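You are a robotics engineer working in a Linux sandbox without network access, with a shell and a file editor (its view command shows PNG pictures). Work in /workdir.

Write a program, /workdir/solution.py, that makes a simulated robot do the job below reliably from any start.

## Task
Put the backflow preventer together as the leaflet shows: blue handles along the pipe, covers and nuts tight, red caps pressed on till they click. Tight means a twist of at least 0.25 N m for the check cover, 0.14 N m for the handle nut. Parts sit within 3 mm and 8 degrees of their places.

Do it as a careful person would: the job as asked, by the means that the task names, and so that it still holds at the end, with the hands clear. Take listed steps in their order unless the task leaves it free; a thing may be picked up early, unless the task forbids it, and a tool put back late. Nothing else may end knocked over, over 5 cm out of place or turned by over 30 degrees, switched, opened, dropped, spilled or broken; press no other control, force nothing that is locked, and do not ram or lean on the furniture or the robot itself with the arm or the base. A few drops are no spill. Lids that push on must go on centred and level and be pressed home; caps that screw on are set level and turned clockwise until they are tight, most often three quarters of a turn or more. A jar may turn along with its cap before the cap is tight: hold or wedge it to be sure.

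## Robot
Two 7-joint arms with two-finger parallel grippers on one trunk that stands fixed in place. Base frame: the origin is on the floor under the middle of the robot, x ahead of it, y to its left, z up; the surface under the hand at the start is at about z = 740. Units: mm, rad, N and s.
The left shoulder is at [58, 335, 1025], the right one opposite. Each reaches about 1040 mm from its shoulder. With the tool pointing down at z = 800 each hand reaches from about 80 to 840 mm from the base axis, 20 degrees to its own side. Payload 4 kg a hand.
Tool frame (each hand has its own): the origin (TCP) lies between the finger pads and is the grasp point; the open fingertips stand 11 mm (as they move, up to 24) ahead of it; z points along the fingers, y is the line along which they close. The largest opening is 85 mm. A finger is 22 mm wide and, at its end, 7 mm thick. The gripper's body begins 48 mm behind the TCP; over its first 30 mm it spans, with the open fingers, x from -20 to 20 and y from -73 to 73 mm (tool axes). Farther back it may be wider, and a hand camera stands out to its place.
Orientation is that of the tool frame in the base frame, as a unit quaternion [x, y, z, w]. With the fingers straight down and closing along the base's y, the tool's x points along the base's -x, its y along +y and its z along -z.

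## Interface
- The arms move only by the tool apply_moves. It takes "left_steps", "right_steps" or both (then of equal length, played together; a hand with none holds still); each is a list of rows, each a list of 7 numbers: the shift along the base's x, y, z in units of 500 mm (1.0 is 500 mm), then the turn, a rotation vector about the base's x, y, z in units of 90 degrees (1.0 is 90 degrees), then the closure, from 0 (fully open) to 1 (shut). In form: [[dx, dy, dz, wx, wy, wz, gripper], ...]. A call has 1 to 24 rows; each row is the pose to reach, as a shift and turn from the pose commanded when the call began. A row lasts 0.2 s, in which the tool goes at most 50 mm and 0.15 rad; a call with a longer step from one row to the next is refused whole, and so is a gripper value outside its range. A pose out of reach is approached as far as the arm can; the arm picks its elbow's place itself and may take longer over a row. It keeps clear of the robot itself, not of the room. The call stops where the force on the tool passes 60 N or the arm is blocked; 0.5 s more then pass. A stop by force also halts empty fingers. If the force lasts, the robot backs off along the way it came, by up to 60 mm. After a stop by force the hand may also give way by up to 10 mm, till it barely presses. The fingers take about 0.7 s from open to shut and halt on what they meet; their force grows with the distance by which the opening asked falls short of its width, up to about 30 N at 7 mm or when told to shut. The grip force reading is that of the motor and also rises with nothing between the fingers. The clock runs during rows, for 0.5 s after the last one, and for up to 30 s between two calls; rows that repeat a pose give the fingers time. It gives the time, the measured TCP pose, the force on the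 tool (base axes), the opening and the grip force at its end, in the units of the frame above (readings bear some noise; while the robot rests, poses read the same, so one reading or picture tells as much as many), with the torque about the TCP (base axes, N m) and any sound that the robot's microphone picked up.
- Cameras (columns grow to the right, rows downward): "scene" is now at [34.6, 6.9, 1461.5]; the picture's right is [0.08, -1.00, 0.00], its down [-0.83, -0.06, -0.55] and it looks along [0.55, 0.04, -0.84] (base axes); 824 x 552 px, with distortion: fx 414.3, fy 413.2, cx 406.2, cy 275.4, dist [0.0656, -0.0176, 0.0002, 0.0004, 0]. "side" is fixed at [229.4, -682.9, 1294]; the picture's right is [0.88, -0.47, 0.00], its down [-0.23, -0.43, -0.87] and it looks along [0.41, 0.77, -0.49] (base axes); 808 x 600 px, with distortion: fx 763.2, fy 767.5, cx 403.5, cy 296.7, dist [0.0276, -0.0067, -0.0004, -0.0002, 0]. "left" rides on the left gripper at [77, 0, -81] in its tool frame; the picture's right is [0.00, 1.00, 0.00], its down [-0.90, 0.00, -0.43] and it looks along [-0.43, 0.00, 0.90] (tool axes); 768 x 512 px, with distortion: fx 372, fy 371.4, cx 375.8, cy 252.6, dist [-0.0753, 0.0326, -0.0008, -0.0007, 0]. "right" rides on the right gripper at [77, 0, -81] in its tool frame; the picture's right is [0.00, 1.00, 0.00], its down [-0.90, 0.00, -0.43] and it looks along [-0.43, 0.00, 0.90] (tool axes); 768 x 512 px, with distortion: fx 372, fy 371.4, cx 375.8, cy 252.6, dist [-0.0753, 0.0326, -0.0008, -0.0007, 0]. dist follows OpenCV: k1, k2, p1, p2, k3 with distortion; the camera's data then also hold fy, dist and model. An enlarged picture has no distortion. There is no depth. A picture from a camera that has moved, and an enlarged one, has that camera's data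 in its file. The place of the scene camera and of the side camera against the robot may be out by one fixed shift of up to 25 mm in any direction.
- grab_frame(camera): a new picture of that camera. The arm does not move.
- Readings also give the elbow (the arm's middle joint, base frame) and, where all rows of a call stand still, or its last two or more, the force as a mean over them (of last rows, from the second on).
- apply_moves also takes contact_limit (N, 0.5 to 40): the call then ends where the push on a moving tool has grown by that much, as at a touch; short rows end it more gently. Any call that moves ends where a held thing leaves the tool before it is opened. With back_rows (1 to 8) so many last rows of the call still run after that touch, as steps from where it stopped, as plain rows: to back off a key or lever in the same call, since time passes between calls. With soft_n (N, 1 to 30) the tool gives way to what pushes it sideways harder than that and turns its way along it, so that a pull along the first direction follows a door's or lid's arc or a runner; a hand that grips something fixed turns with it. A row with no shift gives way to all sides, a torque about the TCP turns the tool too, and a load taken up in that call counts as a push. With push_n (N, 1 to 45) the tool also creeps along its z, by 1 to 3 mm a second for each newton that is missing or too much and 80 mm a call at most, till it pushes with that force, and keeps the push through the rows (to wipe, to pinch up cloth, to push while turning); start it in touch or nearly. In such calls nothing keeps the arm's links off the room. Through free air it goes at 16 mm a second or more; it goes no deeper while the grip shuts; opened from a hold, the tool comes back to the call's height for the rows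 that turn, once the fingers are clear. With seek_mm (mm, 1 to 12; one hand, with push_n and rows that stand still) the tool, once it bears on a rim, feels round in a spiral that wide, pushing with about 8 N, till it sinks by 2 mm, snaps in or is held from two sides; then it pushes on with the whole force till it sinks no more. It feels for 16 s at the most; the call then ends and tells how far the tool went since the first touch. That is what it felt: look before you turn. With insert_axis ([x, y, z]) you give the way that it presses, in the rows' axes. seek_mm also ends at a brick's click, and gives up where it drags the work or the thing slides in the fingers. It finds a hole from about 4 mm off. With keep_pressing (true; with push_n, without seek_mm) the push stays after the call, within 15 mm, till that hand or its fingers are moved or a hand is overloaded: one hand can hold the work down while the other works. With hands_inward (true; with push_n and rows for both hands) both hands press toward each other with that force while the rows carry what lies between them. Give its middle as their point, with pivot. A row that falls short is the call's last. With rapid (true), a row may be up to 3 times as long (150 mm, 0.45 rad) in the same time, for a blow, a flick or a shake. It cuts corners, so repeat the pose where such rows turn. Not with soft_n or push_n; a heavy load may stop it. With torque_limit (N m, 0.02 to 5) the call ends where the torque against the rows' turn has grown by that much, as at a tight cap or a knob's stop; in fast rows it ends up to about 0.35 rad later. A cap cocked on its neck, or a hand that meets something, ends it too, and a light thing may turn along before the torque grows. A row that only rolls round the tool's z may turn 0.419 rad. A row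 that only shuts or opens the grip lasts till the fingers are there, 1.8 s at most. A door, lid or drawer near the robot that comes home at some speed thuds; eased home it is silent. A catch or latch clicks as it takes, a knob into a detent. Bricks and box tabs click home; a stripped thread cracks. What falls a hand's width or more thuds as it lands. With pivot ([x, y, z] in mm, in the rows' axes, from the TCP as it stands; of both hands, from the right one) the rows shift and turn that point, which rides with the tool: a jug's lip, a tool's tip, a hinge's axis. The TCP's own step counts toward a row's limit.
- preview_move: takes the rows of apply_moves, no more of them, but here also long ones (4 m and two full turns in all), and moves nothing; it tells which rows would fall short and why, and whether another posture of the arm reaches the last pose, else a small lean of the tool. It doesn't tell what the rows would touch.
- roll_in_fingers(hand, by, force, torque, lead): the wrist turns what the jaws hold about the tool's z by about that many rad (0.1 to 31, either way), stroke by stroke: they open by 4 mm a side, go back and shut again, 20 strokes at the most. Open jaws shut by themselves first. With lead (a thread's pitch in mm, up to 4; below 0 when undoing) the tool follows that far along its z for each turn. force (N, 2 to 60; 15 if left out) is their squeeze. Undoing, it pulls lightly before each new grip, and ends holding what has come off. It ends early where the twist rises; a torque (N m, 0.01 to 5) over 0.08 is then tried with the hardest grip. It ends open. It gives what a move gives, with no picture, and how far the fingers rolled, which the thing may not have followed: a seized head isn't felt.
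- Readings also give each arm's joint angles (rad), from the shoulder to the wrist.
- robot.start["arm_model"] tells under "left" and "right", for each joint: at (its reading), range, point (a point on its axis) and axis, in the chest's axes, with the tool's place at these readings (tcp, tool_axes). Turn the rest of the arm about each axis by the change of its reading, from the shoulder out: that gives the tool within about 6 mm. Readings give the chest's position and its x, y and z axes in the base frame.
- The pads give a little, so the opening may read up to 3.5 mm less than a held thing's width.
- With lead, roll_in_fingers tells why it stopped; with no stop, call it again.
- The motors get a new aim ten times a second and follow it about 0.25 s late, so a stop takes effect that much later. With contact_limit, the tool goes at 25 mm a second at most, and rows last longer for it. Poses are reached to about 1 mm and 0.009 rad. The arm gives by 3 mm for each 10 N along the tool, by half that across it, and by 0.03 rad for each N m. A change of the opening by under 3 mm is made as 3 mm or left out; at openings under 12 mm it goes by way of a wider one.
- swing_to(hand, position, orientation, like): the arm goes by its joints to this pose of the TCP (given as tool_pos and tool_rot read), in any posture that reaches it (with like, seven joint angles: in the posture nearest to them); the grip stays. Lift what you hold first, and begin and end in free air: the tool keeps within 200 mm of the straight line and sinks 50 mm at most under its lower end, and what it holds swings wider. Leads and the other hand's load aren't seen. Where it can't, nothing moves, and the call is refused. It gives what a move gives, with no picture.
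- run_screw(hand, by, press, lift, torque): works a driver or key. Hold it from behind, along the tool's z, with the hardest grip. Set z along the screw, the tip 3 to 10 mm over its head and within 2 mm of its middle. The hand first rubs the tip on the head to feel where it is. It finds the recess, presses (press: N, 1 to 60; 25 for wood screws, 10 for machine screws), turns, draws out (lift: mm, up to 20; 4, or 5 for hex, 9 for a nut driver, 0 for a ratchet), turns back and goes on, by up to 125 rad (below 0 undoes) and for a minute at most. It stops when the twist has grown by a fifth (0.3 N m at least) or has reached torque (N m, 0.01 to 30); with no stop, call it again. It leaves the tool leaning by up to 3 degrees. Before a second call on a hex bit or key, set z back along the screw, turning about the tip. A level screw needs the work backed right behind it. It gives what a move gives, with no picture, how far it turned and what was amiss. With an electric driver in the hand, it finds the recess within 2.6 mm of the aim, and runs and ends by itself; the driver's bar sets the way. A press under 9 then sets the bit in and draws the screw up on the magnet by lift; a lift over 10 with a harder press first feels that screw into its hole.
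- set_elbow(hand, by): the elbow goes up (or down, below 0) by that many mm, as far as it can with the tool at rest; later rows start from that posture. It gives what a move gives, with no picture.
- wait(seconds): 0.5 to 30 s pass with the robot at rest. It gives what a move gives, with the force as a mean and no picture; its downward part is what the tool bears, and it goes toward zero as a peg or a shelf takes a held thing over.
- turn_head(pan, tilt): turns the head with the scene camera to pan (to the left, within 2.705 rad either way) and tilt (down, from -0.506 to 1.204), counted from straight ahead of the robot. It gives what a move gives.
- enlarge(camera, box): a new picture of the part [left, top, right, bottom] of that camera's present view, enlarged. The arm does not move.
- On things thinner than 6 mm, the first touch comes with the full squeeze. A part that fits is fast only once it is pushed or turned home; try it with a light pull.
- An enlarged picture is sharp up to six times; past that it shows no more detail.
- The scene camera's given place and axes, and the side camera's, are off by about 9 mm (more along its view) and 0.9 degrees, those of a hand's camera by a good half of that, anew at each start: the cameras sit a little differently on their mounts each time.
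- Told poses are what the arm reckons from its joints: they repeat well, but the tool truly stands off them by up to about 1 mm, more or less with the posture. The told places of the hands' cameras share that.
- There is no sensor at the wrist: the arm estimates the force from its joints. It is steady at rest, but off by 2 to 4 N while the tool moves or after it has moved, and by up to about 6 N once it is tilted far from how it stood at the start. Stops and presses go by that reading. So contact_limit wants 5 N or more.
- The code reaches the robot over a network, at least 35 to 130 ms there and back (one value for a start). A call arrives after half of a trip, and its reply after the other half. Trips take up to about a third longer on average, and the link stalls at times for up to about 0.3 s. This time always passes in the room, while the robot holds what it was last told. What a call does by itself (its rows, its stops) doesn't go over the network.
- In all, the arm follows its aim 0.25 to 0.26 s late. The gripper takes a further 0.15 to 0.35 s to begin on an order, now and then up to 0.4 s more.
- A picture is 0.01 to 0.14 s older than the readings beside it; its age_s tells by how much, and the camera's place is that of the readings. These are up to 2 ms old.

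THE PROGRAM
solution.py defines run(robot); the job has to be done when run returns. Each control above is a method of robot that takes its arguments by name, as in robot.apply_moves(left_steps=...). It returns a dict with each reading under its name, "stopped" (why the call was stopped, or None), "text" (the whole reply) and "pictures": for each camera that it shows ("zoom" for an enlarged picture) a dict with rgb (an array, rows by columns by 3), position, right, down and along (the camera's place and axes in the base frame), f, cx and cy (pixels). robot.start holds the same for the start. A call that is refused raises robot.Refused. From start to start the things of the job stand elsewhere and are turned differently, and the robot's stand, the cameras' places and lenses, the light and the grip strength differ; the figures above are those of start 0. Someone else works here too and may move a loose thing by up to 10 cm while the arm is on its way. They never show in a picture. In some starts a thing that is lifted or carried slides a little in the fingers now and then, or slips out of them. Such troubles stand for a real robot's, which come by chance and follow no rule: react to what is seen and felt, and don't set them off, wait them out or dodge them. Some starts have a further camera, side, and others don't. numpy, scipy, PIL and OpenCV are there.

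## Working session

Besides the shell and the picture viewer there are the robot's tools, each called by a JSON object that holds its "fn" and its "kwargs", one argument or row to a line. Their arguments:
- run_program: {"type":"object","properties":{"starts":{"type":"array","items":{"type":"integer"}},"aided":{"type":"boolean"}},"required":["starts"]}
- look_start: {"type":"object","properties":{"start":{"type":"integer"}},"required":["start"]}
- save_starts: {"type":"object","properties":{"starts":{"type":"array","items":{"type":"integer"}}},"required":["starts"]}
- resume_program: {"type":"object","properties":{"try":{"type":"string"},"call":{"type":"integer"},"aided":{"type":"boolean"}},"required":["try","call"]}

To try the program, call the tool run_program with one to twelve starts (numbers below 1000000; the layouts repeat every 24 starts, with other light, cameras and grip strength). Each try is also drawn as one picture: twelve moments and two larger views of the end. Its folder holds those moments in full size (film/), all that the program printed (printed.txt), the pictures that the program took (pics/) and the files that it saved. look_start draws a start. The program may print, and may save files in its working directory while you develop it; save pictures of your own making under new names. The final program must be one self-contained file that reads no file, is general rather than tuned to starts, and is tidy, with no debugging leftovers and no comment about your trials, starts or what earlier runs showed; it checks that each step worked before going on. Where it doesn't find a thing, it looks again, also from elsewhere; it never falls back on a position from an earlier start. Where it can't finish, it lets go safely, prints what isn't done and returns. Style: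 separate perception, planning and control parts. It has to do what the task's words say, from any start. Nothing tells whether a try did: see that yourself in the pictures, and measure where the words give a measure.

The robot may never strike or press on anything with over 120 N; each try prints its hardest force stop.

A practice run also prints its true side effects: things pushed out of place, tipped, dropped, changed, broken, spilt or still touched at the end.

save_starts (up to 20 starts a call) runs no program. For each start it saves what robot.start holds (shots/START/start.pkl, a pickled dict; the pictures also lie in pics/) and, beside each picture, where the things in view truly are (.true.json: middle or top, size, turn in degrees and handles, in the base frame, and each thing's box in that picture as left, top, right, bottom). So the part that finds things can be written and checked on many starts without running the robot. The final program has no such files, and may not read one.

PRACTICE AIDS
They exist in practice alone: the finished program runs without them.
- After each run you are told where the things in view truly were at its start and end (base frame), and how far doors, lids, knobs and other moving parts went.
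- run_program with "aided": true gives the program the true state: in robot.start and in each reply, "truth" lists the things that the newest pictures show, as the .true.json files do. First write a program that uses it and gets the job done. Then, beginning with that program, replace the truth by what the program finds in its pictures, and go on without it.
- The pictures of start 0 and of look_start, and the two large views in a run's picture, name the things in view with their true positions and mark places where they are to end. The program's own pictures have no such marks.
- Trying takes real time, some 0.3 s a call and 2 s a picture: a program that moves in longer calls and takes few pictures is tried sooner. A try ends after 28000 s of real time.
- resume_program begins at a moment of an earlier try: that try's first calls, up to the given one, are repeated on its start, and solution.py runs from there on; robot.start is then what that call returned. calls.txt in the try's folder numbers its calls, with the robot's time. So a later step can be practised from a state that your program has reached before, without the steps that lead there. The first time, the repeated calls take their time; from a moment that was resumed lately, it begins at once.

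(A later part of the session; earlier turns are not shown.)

```bash
cd /workdir && cat src/64_handle.py && cat src/60_hand.py
```

```text
# ======================================================================================
# Control: handling the body and the parts
# ======================================================================================

class Fitter(Lookout):
    """Takes parts and fits them, by sight and by feel."""

    def __init__(self, robot):
        super().__init__(robot)
        self.tried = []             # the tool's poses in grips that have failed
        self.slips = []             # the kind and place of a screwed part, for each time the fingers slipped round it

    def slide_body(self, hand, shift):
        """Drags the body over the table, with a finger in each of its chambers."""
        TAG[0] = "slide"  #DEV
        tool = slide_grip(hand.reach, self.scene.body, shift)[1]
        hand.asked = 72.0
        self.travel(hand, tool @ pose(-42 * UP))
        self.check_body(hand)
        tool = slide_grip(hand.reach, self.scene.body, shift)[1]
        if hand.feel(tool[:3, 3] - hand.pose[:3, 3], 8, 4) > 8:
            raise Setback("the fingers did not enter the chambers")
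        hand.grip(0)
        held, way = inverse(hand.pose) @ self.scene.body, unit(shift)
        if hand.opening > 45:
            hand.play(hand.line(shifted(hand.aim, 5 * UP), shifted(hand.aim, 5 * UP + shift + 14 * way), step=2.5))
            hand.play([shifted(hand.aim, -16 * way - 5 * UP)] * 3)
            body = hand.pose @ held
            self.scene.body = pose((*body[:2, 3], TABLE), turn(heading(body[:3, 0]) * UP))
        hand.grip(72)
        hand.move(hand.aim @ pose(-45 * UP))

    def pick(self, hand, part, grip, views):
        """Takes the part, after a last look at it from just above."""
        hand.asked = grip.opening
        self.tried.append(grip.pose)
        self.travel(hand, grip.approach)
        view = hand.close_up(part.middle, 2 * part.kind.radius + 40)
        here = refit(grip.part, [view], shift=0.7)
        grip.part = refit(grip.part, [*views, view])
        say("last look match %.2f all %.2f" % (here.match, grip.part.match), grip.part.middle - part.middle)  #DEV
        note(what="last", kind=part.kind.name, pose=grip.part.pose)  #DEV
        if here.match < min(0.5 * part.match, 0.3) or apart(grip.pose, self.tried[-1]) > 30:
            raise Setback(f"the {part.kind.name} has moved")
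        hand.adjust(shifted(grip.approach, 3 * UP * (grip.hold is WALL_PINCH)))
        idle = hand.reading("wrist_force")[2]
        if grip.hold is WALL_PINCH:
            hand.feel(grip.pose[:3, 3] + 3 * UP - hand.pose[:3, 3], step=4)
            hand.feel(-6 * UP, 5, 0.7)
        elif hand.feel(grip.pose[:3, 3] - hand.pose[:3, 3], step=3) > 2.5:
            raise Setback(f"the fingers met something beside the {part.kind.name}")
        hand.grip(grip.hold.width - grip.hold.squeeze)
        if not hand.pinching or hand.opening > grip.hold.width + 3:
            raise Setback(f"the fingers did not close on the {part.kind.name} as planned")
        self.lift(hand, part, grip, idle)
        self.tried.pop()

    def lift(self, hand, part, grip, idle):
        """Lifts the part and sees how it sits in the hand. idle is the upward force on the empty tool.
        A ring that brings its peg along, and so the board, is let down again."""
        off = (inverse(hand.pose) @ grip.pose)[:3, 3] * (1, grip.hold is WALL_PINCH, 1)
        if hand.feel(25 * UP, 15, 3) > 5 and hand.pinching:
            raise Setback(f"the {part.kind.name} is stuck")
        hand.load = hand.taken = expected = Part(part.kind, pose(off) @ inverse(grip.tool))
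        hand.hold, weight = grip.hold, idle - hand.reading("wrist_force")[2]
        if on_peg(part):
            self.scene.pegs.append((rod(part.kind.radius - 3, -12, 1), pose(part.middle)))
        view = self.check_load(hand)
        if grip.hold is WALL_PINCH and on_peg(part) and hand.opening > FLAT_RING:
            if weight > 3.8 or fit_load(expected, WALL_PINCH, view).match < RING_MATCH + 0.03:
                hand.load = None
                hand.feel(-25 * UP, 9, 3)
                raise Setback("the gasket has not come off its peg")
        self.scene.loose.remove(part)
        if hand.ring_swung:
            raise Setback("the gasket has swung round in the fingers")

    def lower(self, hand, by):
        """Lowers the load by so much, or till it touches. Gives the distance left."""
        left = hand.feel(-by * UP)
        if not hand.pinching:
            raise Missing(f"the {hand.load.kind.name} has slipped from the hand")
        return left

    def release(self, hand):
        """Opens the fingers and draws back. Gives the part as it was let go."""
        part = Part(hand.load.kind, hand.pose @ hand.load.pose)
        hand.grip(hand.hold.width + 8)
        hand.load = None
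        hand.move(hand.aim @ pose(-30 * UP), step=8)
        return part

    def lay_down(self, hand, setting=None):
        """Sets the load on the table; with no plan, on the best spot that there is for it."""
        scene, load = self.scene, hand.load
        TAG[0] = "lay " + load.kind.name  #DEV
        if setting is None:
            terrain = scene.terrain()
            spots = free_spots(self.reaches, self.hands.index(hand), scene, terrain, hand.pose[:3, 3])
            settings = (laying_down(hand.reach, terrain, spots, load.kind, hand.hold, load.pose, tilt, slack)
                        for slack in (4, 15) for tilt in (0, load.kind.safe_tilt, np.pi / 2))
            setting = next((setting for setting in settings if setting.target is not None), None)
        if setting is None:
            raise Setback(f"there is no spot for the {load.kind.name}")
        self.travel(hand, shifted(setting.target, (setting.drop + 15) * UP) @ inverse(load.pose))
        hand.feel(-15.5 * UP)
        scene.loose.append(self.release(hand))

    def line_up(self, hand, target, height, allowance):
        """Brings the load right over its place at this height; target is its pose there in the body's frame.
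        The allowance shifts it along the line of sight, along which the camera measures least well."""
        for _ in range(3):
            self.check_body(hand, [self.check_load(hand)])
            tool = hand.pose
            sight = level(heading(tool[:3, :3] @ (hand.load.middle - hand.mount[:3, 3])))
            part = shifted(self.scene.body @ target, (height - target[2, 3]) * UP + allowance * sight)
            askew = angle_between(hand.load.pose[:3, 2], -UP)
            if askew > hand.hold.pitch + 0.03:
                raise Setback(f"the {hand.load.kind.name} has turned in the fingers")
            goal = part @ inverse(hand.load.pose)
            if hand.load.kind.tight:
                goal = pose(part[:3, 3] - hand.aim[:3, :3] @ hand.load.pose[:3, 3], hand.aim[:3, :3])
            say("correct", goal[:3, 3] - tool[:3, 3], np.degrees(rotvec_of(goal[:3, :3] @ tool[:3, :3].T)))  #DEV
            hand.adjust(goal)
            if length((goal - tool)[:3, 3]) < 2:
                return

    def insert(self, hand, setting):
        """Carries the load to its place and lowers it as far as it goes by a light push."""
        scene, kind = self.scene, hand.load.kind
        target, hover = inverse(scene.body) @ setting.target, kind.entry + 6

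        def over(height):
            return shifted(scene.body @ target, (height - kind.rest) * UP) @ inverse(hand.load.pose)

        def short():
            return (hand.pose @ hand.load.pose)[2, 3] - scene.body[2, 3] - kind.rest - setting.drop

        if hand.load.tilt < 1.85:
            self.travel(hand, hand.reach.pulled_in(righted(over(135), 1.1)))
            self.check_body(hand)
        self.travel(hand, hand.reach.pulled_in(over(145 if kind is GASKET else max(hover, 118))))
        self.check_body(hand)
        if hand.ring_swung:
            raise Setback("the gasket has swung round in the fingers")
        upright = hand.load.tilt > 2.7 and kind not in (SPRING, GASKET)
        for attempt, allowance in enumerate((0, 0, 0, 0) if upright else (0, 1.3, -1.3, 2.6, -2.6)):
            hand.move(over(hover), step=15)
            self.line_up(hand, target, hover, allowance)
            self.lower(hand, short() + (1.5 if setting.drop == 0 else 0))
            say("lowered short %.2f" % short(), (inverse(scene.body) @ hand.pose @ hand.load.pose)[:2, 3] - setting.place)  #DEV
            if short() > kind.snag and upright:
                if attempt < 2:
                    self.wiggle(hand)
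                else:
                    hand.push(9, seek_mm=2.5)
                say("eased short %.2f" % short())  #DEV
            if short() < kind.snag:
                return
        raise Setback(f"the {kind.name} does not go in")

    def wiggle(self, hand):
        """Turns the load to and fro under a light push, so that it slips past an edge or finds its square."""
        pivot = hand.pose[:3, :3] @ hand.load.pose[:3, 3]
        turns = [0.04, 0.08, 0.12, 0.08, 0.04, 0, -0.04, -0.08, -0.12, -0.08, -0.04, 0, 0, 0]
        hand.play([pose(hand.aim[:3, 3], turn(by * UP) @ hand.aim[:3, :3]) for by in turns],
                  push_n=6, insert_axis=[0, 0, -1], pivot=pivot.tolist())

    def stand_over(self, hand, place, height, opening, lines):
        """Brings the empty hand upright over a place, its fingertips at this height, closing along one of the lines."""
        scene, reach = self.scene, hand.reach
        tools = [scene.body @ pose((*place, height + fingertip(opening)), tool_rot(line - np.pi / 2)) for line in lines]
        tool = min(tools, key=lambda tool: min(reach.strain(tool), 1e3) + 3 * abs(reach.twist(tool) - hand.twist))
        local = inverse(scene.body) @ tool
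        hand.asked = opening
        self.travel(hand, tool)
        self.check_body(hand)
        hand.adjust(scene.body @ local)

    def click_cap(self, hand, place):
        """Presses a cap with the closed fingertips, ever harder till it clicks. Tells whether it is on."""
        self.stand_over(hand, place, CAP.rest + 28, 0, np.radians(np.arange(0, 360, 15)))
        touched = hand.feel(-19 * UP, 5) > 0
        for force in (20, 32, 45) if touched else ():
            hand.push(force)
            say("cap top %.2f" % (hand.pose[2, 3] - fingertip(0) - self.scene.body[2, 3]), self.link.sounds)  #DEV
            if any("snap" in sound or "click" in sound for sound in self.link.sounds):
                break
        self.withdraw(hand)
        return touched

    def withdraw(self, hand):
        """Lifts the empty hand, and opens it for a look at the work."""
        hand.move(shifted(hand.aim, 35 * UP), step=10)
        hand.grip(60)

    def straddle(self, hand, part, place, height):
        """Puts the open fingers on either side of a threaded part whose underside is at this height."""
        hold, body = part.kind.holds[0], self.scene.body
        tips = hold.floor + 1 + max(height - (4 if part.kind is NUT else 0), part.kind.home)
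        upright = tool_rot(yaw_and_lean(hand.aim[:3, :3])[0])
        hand.adjust(pose(apply(body, (*place, tips + fingertip(hold.width))), upright))

    def regrip(self, hand, part, place):
        """Brings the open fingers round a threaded part, in line with its flats."""
        kind, local = part.kind, inverse(self.scene.body) @ part.pose
        self.stand_over(hand, place, local[2, 3] + 2 * kind.middle[2] + 8, kind.holds[0].width + 12,
                        heading(local[:3, 0]) + np.radians(FLATS))
        self.straddle(hand, part, place, local[2, 3])

    def screw_down(self, hand, part, place):
        """Turns the part between the fingers clockwise, following it down. Tells whether it got tight.
        Well more than the twist needed is asked for, and less of a margin where the fingers can't give that."""
        kind, text = part.kind, ""
        height, hand.load = (inverse(self.scene.body) @ part.pose)[2, 3], None
        while height > kind.home - 6 and "torque asked" not in text and "on nothing" not in text:
            if text:
                self.straddle(hand, part, place, height)
            torque = kind.tight * max(1.8 - 0.3 * self.slips.count((kind, place)), 1.25)
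            text = hand.use("roll_in_fingers", by=7.5, force=25, torque=torque, lead=kind.lead)
            hand.asked = max(hand.opening, kind.holds[0].width + 8)
            rolled = sum(map(float, re.findall(r"fingers rolled: ([\d.]+)", text)))
            height -= max(rolled, 2) * kind.lead / (2 * np.pi)
            if "torque asked" not in text and height < kind.home + (1 if rolled < 7.4 else -2):
                self.slips.append((kind, place))
            say("rolled %.1f height %.1f tips %.2f" % (rolled, height, hand.pose[2, 3] - fingertip(kind.holds[0].width) - self.scene.body[2, 3]))  #DEV
        self.withdraw(hand)
        return "torque asked" in text

    def unscrew(self, hand, part, place):
        """Backs off a part that has jammed on its thread."""
        kind = part.kind
        depth = max(kind.rest - (inverse(self.scene.body) @ part.pose)[2, 3], 0)
        self.regrip(hand, part, place)
        hand.use("roll_in_fingers", by=-min(3 + 2 * np.pi * depth / kind.lead, 30), force=40, lead=-kind.lead)
        hand.grip(kind.holds[0].width + 10)
        self.withdraw(hand)

    def shed_ring(self, hand, ring, place):
        """A ring may cling to the finger within it. Then it is pressed on the seat while that finger passes outside.
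        ring is the part as it was pinched, in the tool's frame."""
        guess = Part(GASKET, shifted(ring.pose, np.sign(ring.middle[1]) * (hand.opening - 7) / 2 * Y))
        for _ in range(3):
            view = hand.close_up(apply(hand.pose, ring.middle), 90)
            found = fit_load(guess, WALL_PINCH, view)
            seen = Part(GASKET, hand.pose @ found.pose)
            say("cling match %.2f colour %.2f" % (found.match, colour_share(seen, [view], ())))  #DEV
            if found.match * colour_share(seen, [view], ()) < 0.2:
                return
            out = level(heading(apply(hand.pose, fingertip(0) * UP) - seen.middle))
            hand.adjust(shifted(hand.pose, apply(self.scene.body, (*place, 114)) + 10 * out - seen.middle))
            hand.feel(-29 * UP, 8)
            hand.move(hand.aim @ pose(-40 * UP), step=8)

    def work_gasket(self, hand, place, part):
        """Centres a ring that hangs on its seat between the fingers, and presses it down round the seat.
        A side that hangs beside the chamber is first pushed in and drawn up over the rim."""
        def tips_to(height, opening):
            return (self.scene.body[2, 3] + height + fingertip(opening) - hand.pose[2, 3]) * UP

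        ring = Part(GASKET, inverse(self.scene.body) @ part.pose)
        line = heading(ring.middle - (*place, 0) + 20 * ring.pose[:3, 2] * np.sign(ring.pose[2, 2]))
        stages = [(74, 54), (81, 48), (84.5, 45)]
        for way, first in ((line, 0 if ring.foot < 81.5 else 2), (line + np.pi / 2, 2)):
            self.stand_over(hand, place, 102, 72, [way, way + np.pi])
            for height, opening in stages[first:]:
                hand.feel(tips_to(height, opening), 8, 3)
                hand.grip(opening)
                hand.close_up(apply(self.scene.body, (*place, 88)), 85)  #DEV
            hand.grip(52)
            hand.move(shifted(hand.aim, tips_to(101, 38.5)), step=8)
            hand.grip(38.5)
            hand.feel(tips_to(86.5, 38.5), 9)
            say("pressed gasket left %.2f" % tips_to(86.5, 38.5)[2])  #DEV
            hand.close_up(apply(self.scene.body, (*place, 88)), 85)  #DEV
            self.withdraw(hand)


# ======================================================================================
# Control: one hand
# ======================================================================================

class Setback(Exception):
    """A step did not go as planned; it may be tried again."""


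class Missing(Setback):
    """A thing is not where it was thought to be."""


class Unreachable(Setback):
    """The arm has run into its limits, or has been blocked."""


def setback_for(stop):
    """The setback that goes with the robot's reason for stopping."""
    if "out of reach" in stop or "arm was blocked" in stop:
        return Unreachable(stop)
    return Missing(stop) if "held thing left" in stop else Setback(stop)


class Link:
    """The robot's controls, with its latest readings and the sounds that it has heard."""

    def __init__(self, robot):
        self.robot, self.readings, self.sounds = robot, robot.start, []

    def call(self, control, **arguments):
        try:
            reply = getattr(self.robot, control)(**arguments)
        except self.robot.Refused as refusal:
            raise Setback(f"{control} was refused: {refusal}") from refusal
        if "left_tool_pos" in reply:
            self.readings = reply
        self.sounds += [line for line in reply["text"].splitlines() if line.startswith("heard")]
        trace(self, control, arguments, reply)  #DEV
        return reply


class Hand:
    """Moves one arm and its gripper, and keeps track of the pose last commanded and of what it holds."""

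    def __init__(self, link, side):
        self.link, self.side = link, side
        start = link.robot.start
        self.reach = Reach(start["arm_model"][side], np.array(start["chest position"]))
        self.posture = self.reading("joint angles")
        self.aim, self.asked = self.pose, min(self.opening, 85.0)
        self.mount, self.lens = CAMERA_MOUNT, start["pictures"][side]
        self.tint = None                        # the table's colour in this camera
        self.load, self.hold = None, None       # the part held, with its pose in the tool's frame, and how
        self.taken = None                       # that part as it was taken, or as it last slid to

    def reading(self, name):
        return np.array(self.link.readings[f"{self.side}_{name}"], float)

    @property
    def pose(self):
        return pose(self.reading("tool_pos"), Rotation.from_quat(self.reading("tool_rot")).as_matrix())

    @property
    def opening(self):
        return float(self.reading("opening"))

    @property
    def twist(self):
        return self.reach.roll_sign * self.reading("joint angles")[6]

    @property
    def tangled(self):
        """Whether the forearm has rolled over or the wrist bends far backward, which leaves little room to move."""
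        roll, bend = self.reading("joint angles")[4:6]
        return abs(roll) > 1.8 or bend < -0.9

    @property
    def pinching(self):
        """Whether something keeps the fingers from closing as far as they were asked to."""
        return self.opening > self.asked + 1.0

    @property
    def ring_swung(self):
        """Whether a ring that was taken by its wall has swung round in the fingers."""
        return self.hold is WALL_PINCH and (self.opening < FLAT_RING or self.load.match < RING_MATCH)

    @property
    def points(self):
        """Points on the hand and its load, in the tool's frame."""
        load = [apply(self.load.pose, self.load.kind.shape.vertices)] if self.load else []
        return np.vstack([HAND_POINTS, finger_points(round(self.opening)), finger_points(round(self.asked)), *load])

    def play(self, poses, **options):
        """Runs through the poses, with a pause after a long turn or a deep lean. Tells why it stopped, if it did."""
        def far(p):
            return (length(rotvec_of(p[:3, :3] @ self.aim[:3, :3].T)) > 2.67
                    or (p[2, 2] > -0.79 and angle_between(p[:3, 2], self.aim[:3, 2]) > 0.35))

        while poses:
            rows = [np.r_[(p[:3, 3] - self.aim[:3, 3]) / 500,
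                          rotvec_of(p[:3, :3] @ self.aim[:3, :3].T) / (np.pi / 2), 1 - self.asked / 85]
                    for p in poses[:24]]
            count = next((k + 1 for k, p in enumerate(poses[:24]) if far(p)), len(rows))
            reply = self.link.call("apply_moves", **options,
                                   **{f"{self.side}_steps": [row.tolist() for row in rows[:count]]})
            why = reply["stopped"] or ("a pose was out of reach" if "out of reach" in reply["text"] else None)
            if why and "held thing left" in why and self.pinching:
                self.aim = self.pose
                count = 1 + int(np.argmin([apart(p, self.aim) for p in poses[:count]]))
                poses = self.line(*poses[count:count + 1]) + poses[count + 1:]
            elif why or "push_n" in options:
                self.aim = self.pose
                return why
            else:
                self.aim, poses = poses[count - 1], poses[count:]
                if length(rows[count - 1][3:6]) > 0.1:
                    self.raise_elbow()
        return None

    def raise_elbow(self):
        """As the tool turns, the arm may swing its elbow out and down toward the table. This brings it back up."""
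        sag = self.reach.elbow(self.pose)[2] - self.reading("elbow")[2]
        if sag > 100:
            self.link.call("set_elbow", hand=self.side, by=float(sag - 30))

    def line(self, *goals, step=42.0):
        """The rows' poses for going through the goals in straight lines."""
        return [p for start, goal in zip((self.aim, *goals), goals) for p in between(start, goal, step, 0.13)]

    def move(self, *goals, step=42.0):
        """Moves through the goals and comes to rest at the last."""
        why = self.play(self.line(*goals, step=step) + [goals[-1]] * 2)
        if not why and length(self.pose[:3, 3] - self.aim[:3, 3]) > 1.2:
            self.aim = self.pose
            why = self.play(self.line(goals[-1], step=10) + [goals[-1]] * 2)
        if why:
            raise setback_for(why)
        self.aim = nudged(self.aim, 0.3 * np.r_[self.pose[:3, 3] - self.aim[:3, 3],
                                                rotvec_of(self.pose[:3, :3] @ self.aim[:3, :3].T)])

    def adjust(self, goal):
        """A short move that brings the measured pose, not the commanded one, to the goal."""
        self.move(goal @ inverse(self.pose) @ self.aim, step=8)

    def feel(self, by, limit=6.0, step=2.0):
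        """Moves by this shift till something is touched. Gives the distance left."""
        count, goal = int(np.clip(np.ceil(length(by) / step), 1, 22)), self.pose[:3, 3] + by
        why = self.play([shifted(self.aim, by * min(k / count, 1)) for k in range(1, count + 2)], contact_limit=limit)
        if why and "out of reach" in why:
            raise Unreachable(why)
        return max(float((goal - self.pose[:3, 3]) @ unit(by)), 0.0) if why else 0.0

    def push(self, force, **options):
        """Presses straight down for a moment."""
        self.play([self.aim] * 6, push_n=force, insert_axis=[0, 0, -1], **options)

    def grip(self, opening):
        self.asked = float(np.clip(opening, 0, 85))
        self.play([self.aim] * 2)

    def use(self, control, **arguments):
        """Calls one of the robot's own routines for this hand, and gives its report."""
        reply = self.link.call(control, hand=self.side, **arguments)
        self.aim = self.pose
        return reply["text"]

    def picture(self, box=None):
        """A view through the hand's camera: the whole of it, or this box of pixels enlarged."""
        if box is None:
            picture = self.link.call("grab_frame", camera=self.side)["pictures"][self.side]
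        else:
            picture = self.link.call("enlarge", camera=self.side, box=[int(v) for v in box])["pictures"]["zoom"]
        keep(self, picture, box)  #DEV
        return View(picture, self.pose, self.mount, self.tint, self.opening)

    def close_up(self, point, span):
        """An enlarged view, span mm high, round this point."""
        local = apply(inverse(self.pose @ self.mount), point)
        size = np.array(np.shape(self.lens["rgb"])[1::-1])
        half = size / size[1] * np.clip(round(span * self.lens["f"] / local[2] / 4) * 2, size[1] // 12, size[1] // 2)
        middle = np.clip(np.round(local[:2] / local[2] * self.lens["f"] + (self.lens["cx"], self.lens["cy"])),
                         half, size - half)
        return self.picture([*(middle - half), *(middle + half)])
```

```bash
cd /workdir && cat src/42_plan.py
```

```text
# ======================================================================================
# Planning: routes, viewpoints, grips, and where to set a part down
# ======================================================================================

def box_points(low, high, step):
    """Points on the faces of a box."""
    points = np.array(list(itertools.product(*(np.linspace(a, b, int(np.ceil((b - a) / step)) + 1)
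                                               for a, b in zip(low, high)))))
    return points[((points == low) | (points == high)).any(1)]


@lru_cache(None)
def finger_points(opening):
    gap, tip = opening / 2, fingertip(opening)
    finger = np.vstack([box_points((-11, gap, tip - 14), (11, gap + 7.5, tip), 4),
                        box_points((-11, gap, tip - 44), (11, gap + 15, tip - 14), 8),
                        box_points((-18, gap, -48), (18, min(gap + 38, 73), tip - 44), 12)])
    return np.vstack([finger, finger * (1, -1, 1)])


HAND_POINTS = np.vstack([box_points(low, high, 16) for low, high in (
    ((-20, -73, -78), (20, 73, -48)), ((-40, -45, -160), (45, 45, -78)), ((45, -22, -120), (105, 22, -68)),
    ((-45, -47, -190), (78, 47, -158)), ((-45, -45, -340), (45, 45, -190)))])


class Terrain:
    """A map of heights, which tells how far points stay above it."""

    def __init__(self, heights, solids=()):
        self.heights = heights.copy()
        for shape, where in solids:
            stamp(self.heights, shape, where)
        self.widened = lru_cache(None)(lambda by: cv2.dilate(self.heights, disc(by)))

    def gap(self, where, points, aside=0):
        points = apply(where, points)
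        return float((points[:, 2] - self.widened(aside)[cells(points)]).min())


class Scene:
    """What is known of the table: the ground, the body, the parts on it, and the loose ones."""

    def __init__(self):
        self.ground, self.body = None, None
        self.fitted = {}            # (kind, place): the part's pose in the body's frame
        self.loose, self.dismissed, self.pegs = [], [], []

    def assembly(self, without=None):
        return [(BODY, self.body)] + [(key[0].shape, self.body @ where)
                                      for key, where in self.fitted.items() if key != without]

    def terrain(self, without=None):
        if self.ground is None:
            return Terrain(np.full(MAP_SHAPE, TALL - 30, np.float32))
        pegs = [peg for peg in self.pegs
                if not (without and on_peg(without) and length(peg[1][:3, 3] - without.middle) < 8)]
        loose = [part.solid for part in self.loose if part is not without]
        return Terrain(self.ground.heights, self.assembly() + pegs + loose)

    def free_places(self, kind):
        return [place for place in kind.places if (kind, place) not in self.fitted]

    def is_fitted(self, part):
        """Whether a part that has been seen is one of those already fitted."""
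        return any(kind is part.kind and length(apply(self.body @ where, kind.middle) - part.middle) < 12
                   for (kind, _), where in self.fitted.items())

    def parts(self, kind):
        return [part for part in self.loose if part.kind is kind]


def route(reach, terrain, points, start, goal, twist):
    """Poses from start to goal, like a string pulled taut over what these points of the tool would touch."""
    way = [start, *map(reach.pulled_in, between(start, goal, 17, 0.06, reach.laps(start, goal, twist))[:-1]), goal]
    for _ in range(2):
        heights = np.array([min(p[2, 3] + max(25 - terrain.gap(p, points, 12), 0), TALL + 70) for p in way])
        for _ in range(len(way) ** 2):
            heights[1:-1] = np.maximum(heights[1:-1], (heights[:-2] + heights[2:]) / 2)
        way = [reach.pulled_in(shifted(p, (z - p[2, 3]) * UP)) if z > p[2, 3] + 1 else p for p, z in zip(way, heights)]
    way = way[:-1:2] + way[-1:]
    return way[way[0] is start:] + ([] if way[-1] is goal else [way[-1], goal])


def viewpoint(target, azimuth, elevation, distance):
    """The tool's pose from which the camera sees the target a little above the middle of its picture."""
    rot = turn(azimuth * UP) @ turn((np.pi / 2 - CAMERA_PITCH - elevation) * Y) @ DOWN
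    return pose(target - rot @ apply(CAMERA_MOUNT, distance * unit(np.array([0, -0.1, 1]))), rot)


def viewpoints(reach, terrain, target, count, twist, used=()):
    """So many poses to look at the target from, unlike each other and unlike the views used so far."""
    options = []
    for azimuth, elevation, distance in itertools.product(range(0, 360, 20), (40, 52, 64.5, 77), (190, 250, 320)):
        tool = viewpoint(target, np.radians(azimuth), np.radians(elevation), distance)
        strain = reach.strain(tool)
        if strain < np.inf and terrain.gap(tool, np.vstack([HAND_POINTS, finger_points(60)]), 12) > 20:
            sight = apply(tool, CAMERA_MOUNT[:3, 3]) - target
            hidden = terrain.gap(pose(target), np.outer(np.linspace(0.2, 1, 25), sight)) < 0
            options.append((strain / 6 + distance / 80 + ((elevation - 60) / 25) ** 2 + 3 * hidden
                            + 0.15 * abs(reach.twist(tool) - twist), unit(sight), tool))
    sights, chosen = [unit(view.eye - target) for view in used], []
    for _ in range(count if options else 0):
        _, sight, tool = min(options, key=lambda option: option[0] + sum(
            4 * np.exp(-(angle_between(option[1], other) / 0.5) ** 2) for other in sights))
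        sights.append(sight)
        chosen.append(tool)
    chosen.sort(key=reach.twist)
    return chosen[::-1] if chosen and 2 * twist > reach.twist(chosen[0]) + reach.twist(chosen[-1]) else chosen


def survey_poses(side, round_number):
    """Poses high over one side of the table. Each round looks from other places."""
    shift = np.array([(0, 0), (-25, 70), (20, -60)][round_number % 3])
    rows = (230, 500) if side == "left" else (-30, -310)
    stops = [(420, 5), (560, 20), (720, 28)]
    return [pose((*(shift + (x, y)).clip((410, -400), (720, 520)), 1010), tool_rot(np.pi, -np.radians(lean) * Y))
            for y, order in zip(rows, (1, -1)) for x, lean in stops[::order]]


def parking_pose(side):
    return pose((400, 470 if side == "left" else -450, 1000), tool_rot(np.pi))


# ---- Bringing the body within reach

def reach_margin(reaches, body):
    """How well the body's places can be reached from above: each by some hand, and each pair by one hand each."""
    spare = {place: [reach.spare(pose(apply(body, (*place, 150)), DOWN)) for reach in reaches]
             for place in COCKS + CHAMBERS + STEMS}
    shared = min(max(min(spare[a][0], spare[b][1]), min(spare[a][1], spare[b][0])) for a, b in (CHAMBERS, STEMS))
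    return 3 * min(min(map(max, spare.values())), 25) + min(shared, 25)


def plan_slide(reaches, scene):
    """The shift of the body over bare table that best brings it within reach."""
    footprint = np.zeros(MAP_SHAPE, np.float32)
    stamp(footprint, block((-174, -74, 0), (174, 74, 1)), scene.body)
    room = depth_in(closed(scene.ground.bare | (footprint > 0), 2) > 0)
    rim = apply(scene.body, box_points((-160, -60, 0), (160, 60, 1), 8))
    best = (reach_margin(reaches, scene.body) + 35, np.zeros(3))
    for shift in itertools.product(range(-280, 41, 10), range(-200, 201, 10), [0.0]):
        shift = np.array(shift)
        gaps = room[cells(rim + np.linspace(0, 1, 20)[:, None, None] * shift)].min(1)
        if gaps.min() >= min(gaps[0], 10) - 1:
            score = reach_margin(reaches, shifted(scene.body, shift)) + min(gaps[-1], 30) / 2 - 0.15 * length(shift)
            best = max(best, (score, shift), key=lambda pair: pair[0])
    return best[1]


def slide_grip(reach, body, shift):
    """The cost and the tool's pose for dragging the body with a finger in each chamber."""
    middle, options = apply(body, (0, 0, 83)), []
    for lean, side in itertools.product((0, 0.1, 0.2), (1, -1)):
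        tool = pose(middle, tool_rot(heading(body[:3, 0]) + side * np.pi / 2,
                                     lean * level(reach.azimuth(middle) - np.pi / 2)))
        options.append((reach.strain(tool, tool @ pose(-42 * UP), shifted(tool, shift)) + 80 * lean, tool))
    return min(options, key=lambda option: option[0])


# ---- Taking a part to its place

def assign(reaches, scene, kind, baffled):
    """Which loose part of this kind to take next, with which arm, and to which place. One that blocks a place is first.

    baffled lists the arms that have found no way to take a part, each with where that part was."""
    def effort(part, place, reach):
        at_part = reach.spare(pose(part.middle + 70 * UP, DOWN))
        at_place = reach.spare(pose(apply(scene.body, (*place, kind.entry + 56)), DOWN))
        return (max(20 - at_part, 0) * (0.3 if at_part > -130 else 3) + 0.3 * max(25 - at_place, 0)
                + 60 * (at_place < 0) + 0.01 * length(part.middle - reach.shoulder)
                + sum(150 for arm, point in baffled if arm is reach and length(point - part.middle) < 15)
                - 1000 * blocks(part, scene.body, place))

    def best_arm(part, place):
        return min((effort(part, place, reach), arm) for arm, reach in enumerate(reaches))

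    parts = scene.parts(kind)
    pairs = min((list(zip(parts, places)) for places in itertools.permutations(scene.free_places(kind))),
                key=lambda pairs: sum(best_arm(*pair)[0] for pair in pairs))
    part, place = min(pairs, key=lambda pair: best_arm(*pair))
    return part, best_arm(part, place)[1], place


@dataclass(eq=False)
class Grip:
    """A way to take a part. Grips of one family differ only by a turn about the part's axis."""
    part: Part
    hold: Hold
    tool: np.ndarray                # in the part's frame
    opening: float
    family: tuple
    cost: float

    @property
    def pose(self):
        return self.part.pose @ self.tool

    @property
    def approach(self):
        """The pose from which the fingers come straight down on the part."""
        nearest = apply(inverse(self.tool), self.part.kind.shape.vertices)[:, 2].min()
        ahead = 18 if self.hold is WALL_PINCH else fingertip(self.opening) - nearest + 8
        return self.pose @ pose(-ahead * UP)


def aspects(part):
    """The part's equivalent poses that are worth planning with; a round one gets a level y axis."""
    both = [part, part.flipped()] if part.kind.two_way else [part]
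    for aspect in both:
        if len(both) == 1 or aspect.tilt < np.radians(110):
            spin = 0 if part.kind.spin or aspect.tilt < 0.01 else heading(aspect.pose[2, :3])
            yield Part(part.kind, aspect.pose @ pose(rot=turn(spin * UP)), part.match)


def on_peg(part):
    return part.kind in (GASKET, NUT) and BOARD + 4 < part.foot < BOARD + 20 and np.sin(part.tilt) < 0.1


def pad_grips(part):
    """Grips with the part between the pads."""
    for hold in part.kind.holds:
        tip = fingertip(hold.width)
        pad = np.array(list(itertools.product((-11, 11), [0], (tip, tip - 38))))
        for line, pitch in itertools.product(hold.lines, range(-180, 180, 10)):
            rot = tool_rot(np.radians(line - 90)) @ turn(np.radians(pitch) * Y)
            if (part.pose[:3, :3] @ rot)[2, 2] < -np.cos(np.radians(47)):
                for (rank, height), depth in itertools.product(enumerate(hold.heights), (7, 5, 3.5, 2)):
                    tool = pose(height * UP + (depth - tip) * rot[:, 2], rot)
                    if apply(tool, pad)[:, 2].min() > hold.floor:
                        yield Grip(part, hold, tool, hold.width + 10, (id(hold), pitch, height, depth),
                                   3 * rank + 0.8 * (7 - depth) + 0.02 * abs(pitch))


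def wall_grips(part):
    """Grips that pinch a ring's wall from within and without. Over a peg, the hand has to lean outward."""
    for roll, way in itertools.product(np.radians([36] if on_peg(part) else [0, 18]), np.radians(range(0, 360, 15))):
        out = level(way)
        rot = tool_rot(way + np.pi / 2, roll * np.cross(UP, out))
        tip = 13.7 * out + 0.9 * UP + WALL_PINCH.width / 2 * (out * np.cos(roll) - UP * np.sin(roll))
        for side in (0, np.pi):
            yield Grip(part, WALL_PINCH, pose(tip - fingertip(WALL_PINCH.width) * rot[:, 2], rot @ turn(side * UP)),
                       15, (roll, side), -20.0)


def failures(part, tried):
    """How many of the grips that have failed were on this part."""
    return sum(length(old[:3, 3] - part.middle) < 45 for old in tried)


def grips_on(part, tried):
    """All grips on the part. After two failures to pinch a ring's wall, one try goes to its outside."""
    for aspect in aspects(part):
        if part.kind is GASKET and aspect.tilt < 0.8 and failures(part, tried) % 3 < 2:
            yield from wall_grips(aspect)
        yield from pad_grips(aspect)


def rated(reach, terrain, grips, tried=()):
    """Those of the grips that the arm can take, the best first. Those like one that has failed count for less."""
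    possible = []
    for grip in grips:
        tool, fingers = grip.pose, finger_points(grip.opening)
        gap = min(terrain.gap(tool, fingers), terrain.gap(tool, finger_points(grip.hold.width)))
        if gap > -5 and terrain.gap(tool, HAND_POINTS, 6) > 4:
            grip.cost += (reach.strain(tool, grip.approach, shifted(tool, 25 * UP))
                          + 20 * angle_between(tool[:3, 2], -UP) ** 2
                          + 15 * max((-2 if grip.hold is WALL_PINCH else 1.15) - gap, 0)
                          + sum(3 * (terrain.gap(tool, fingers, aside) < min(gap, 0) - 2) for aside in (4, 10))
                          + sum(20 * (abs(old[:3, 1] @ tool[:3, 1]) > 0.9 and old[:3, 2] @ tool[:3, 2] > 0.95)
                                for old in tried if length(old[:3, 3] - tool[:3, 3]) < 40))
            possible.append(grip)
    return sorted((grip for grip in possible if grip.cost < np.inf), key=lambda grip: grip.cost)


@dataclass
class Setting:
    """Where a held part is to be brought, and how far above that it has to be let go."""
    cost: float = np.inf
    target: np.ndarray = None
    drop: float = 0.0
    place: tuple = None             # the place on the body, or None for a spot on the table


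def best_setting(reach, terrain, hold, held, targets, slack, rises):
    """The best of these poses to bring a part to, that is held at this pose in the tool's frame."""
    best, grip = Setting(), inverse(held)
    fingers = np.vstack([finger_points(hold.width), finger_points(hold.width + 8)])
    if hold is WALL_PINCH and angle_between(held[:3, 2], -UP) > 0.4:
        fingers = fingers[np.hypot(*apply(grip, fingers)[:, :2].T) > 21]
    for target in targets:
        tool = target @ grip
        drop = max(0.8 - terrain.gap(tool, fingers), 4 - terrain.gap(tool, HAND_POINTS, 6), 0)
        if drop <= slack + 0.3:
            cost = (reach.strain(tool, *(shifted(tool, by * UP) for by in rises)) + 1.2 * drop
                    + 20 * angle_between(tool[:3, 2], -UP) ** 2)
            if cost < best.cost:
                best = Setting(cost, target, drop)
    return best


def fitting(reach, terrain, body, kind, place, hold, held):
    """How to fit a held part to its place."""
    if angle_between(held[:3, 2], -UP) > hold.pitch:
        return Setting()
    spins = (0, 180) if kind is HANDLE else range(0, 360, 15)
    targets = [body @ pose((*place, kind.rest), turn(np.radians(spin) * UP)) for spin in spins]
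    setting = best_setting(reach, terrain, hold, held, targets, kind.slack, [kind.entry + 6 - kind.rest])
    setting.place = place
    return setting


def free_spots(reaches, arm, scene, terrain, near):
    """The best spots of bare table for this arm to set a part down on, other than where it is, each with its cost."""
    room, spots = depth_in((closed(scene.ground.bare, 2) > 0) & (terrain.heights <= TABLE)), []
    for row, column in np.argwhere(room[::20, ::20] > 35) * 20:
        point = cell_points(row, column, TABLE)
        spare = [reach.spare(pose(point + 90 * UP, DOWN)) for reach in reaches]
        if length(point - near) > 30 and reaches[arm].spare(pose(point + 50 * UP, DOWN)) > 0:
            spots.append((0.2 * max(30 - min(spare), 0) + max(30 - max(spare), 0)
                          + 0.2 * max(80 - room[row, column], 0) + 0.01 * length(point - near), point))
    return sorted(spots, key=lambda spot: spot[0])[:12]


def laying_down(reach, terrain, spots, kind, hold, held, tilt, slack=4):
    """How to set a held part on the table with this tilt, so that it can be taken anew.
    One that is to lie is laid crosswise, where a hand can take it with its camera on either side."""
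    best, line = Setting(), unit(held[1, :3] * (1, 1, 0))
    for rot in [turn(side * tilt * line) for side in ((1, -1) if tilt else (1,))]:
        if (rot @ held[:3, :3].T)[2, 2] > -np.cos(np.radians(76)):
            continue
        lift = -(kind.shape.vertices @ rot[2]).min()
        rots = [turn(np.radians(yaw) * UP) @ rot for yaw in range(0, 360, 30)]
        for cost, point in spots:
            if cost < best.cost:
                targets = [pose(point + lift * UP, rot) for rot in rots if tilt < np.pi / 2 or abs(rot[0, 2]) < 0.45]
                setting = best_setting(reach, terrain, hold, held, targets, slack, [25])
                setting.cost += cost
                best = min(best, setting, key=lambda option: option.cost)
    return best


def plan_transfer(reaches, arm, scene, part, place, tried):
    """The best grip on a part and what to do with it: fit it if may be, else stand it or lay it on the table."""
    reach, terrain = reaches[arm], scene.terrain(without=part)
    grips = rated(reach, terrain, grips_on(part, tried), tried)
    spots = lru_cache(None)(lambda: free_spots(reaches, arm, scene, terrain, part.middle))
    ways = [(0, lambda grip: fitting(reach, terrain, scene.body, part.kind, place, grip.hold, inverse(grip.tool)))]
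    for extra, tilt in ((50, 0), (80, part.kind.safe_tilt), (150, np.pi / 2)):
        ways.append((extra, lambda grip, tilt=tilt: laying_down(reach, terrain, spots(), part.kind, grip.hold,
                                                                inverse(grip.tool), tilt)))
    best = (np.inf, None, None)
    for extra, way in ways:
        settings = {}
        for grip in itertools.takewhile(lambda grip: grip.cost + extra < best[0], grips):
            if grip.family not in settings:
                settings[grip.family] = way(grip)
            if grip.cost + extra + settings[grip.family].cost < best[0]:
                best = (grip.cost + extra + settings[grip.family].cost, grip, way)
    return best[1], best[2] and best[2](best[1])
```

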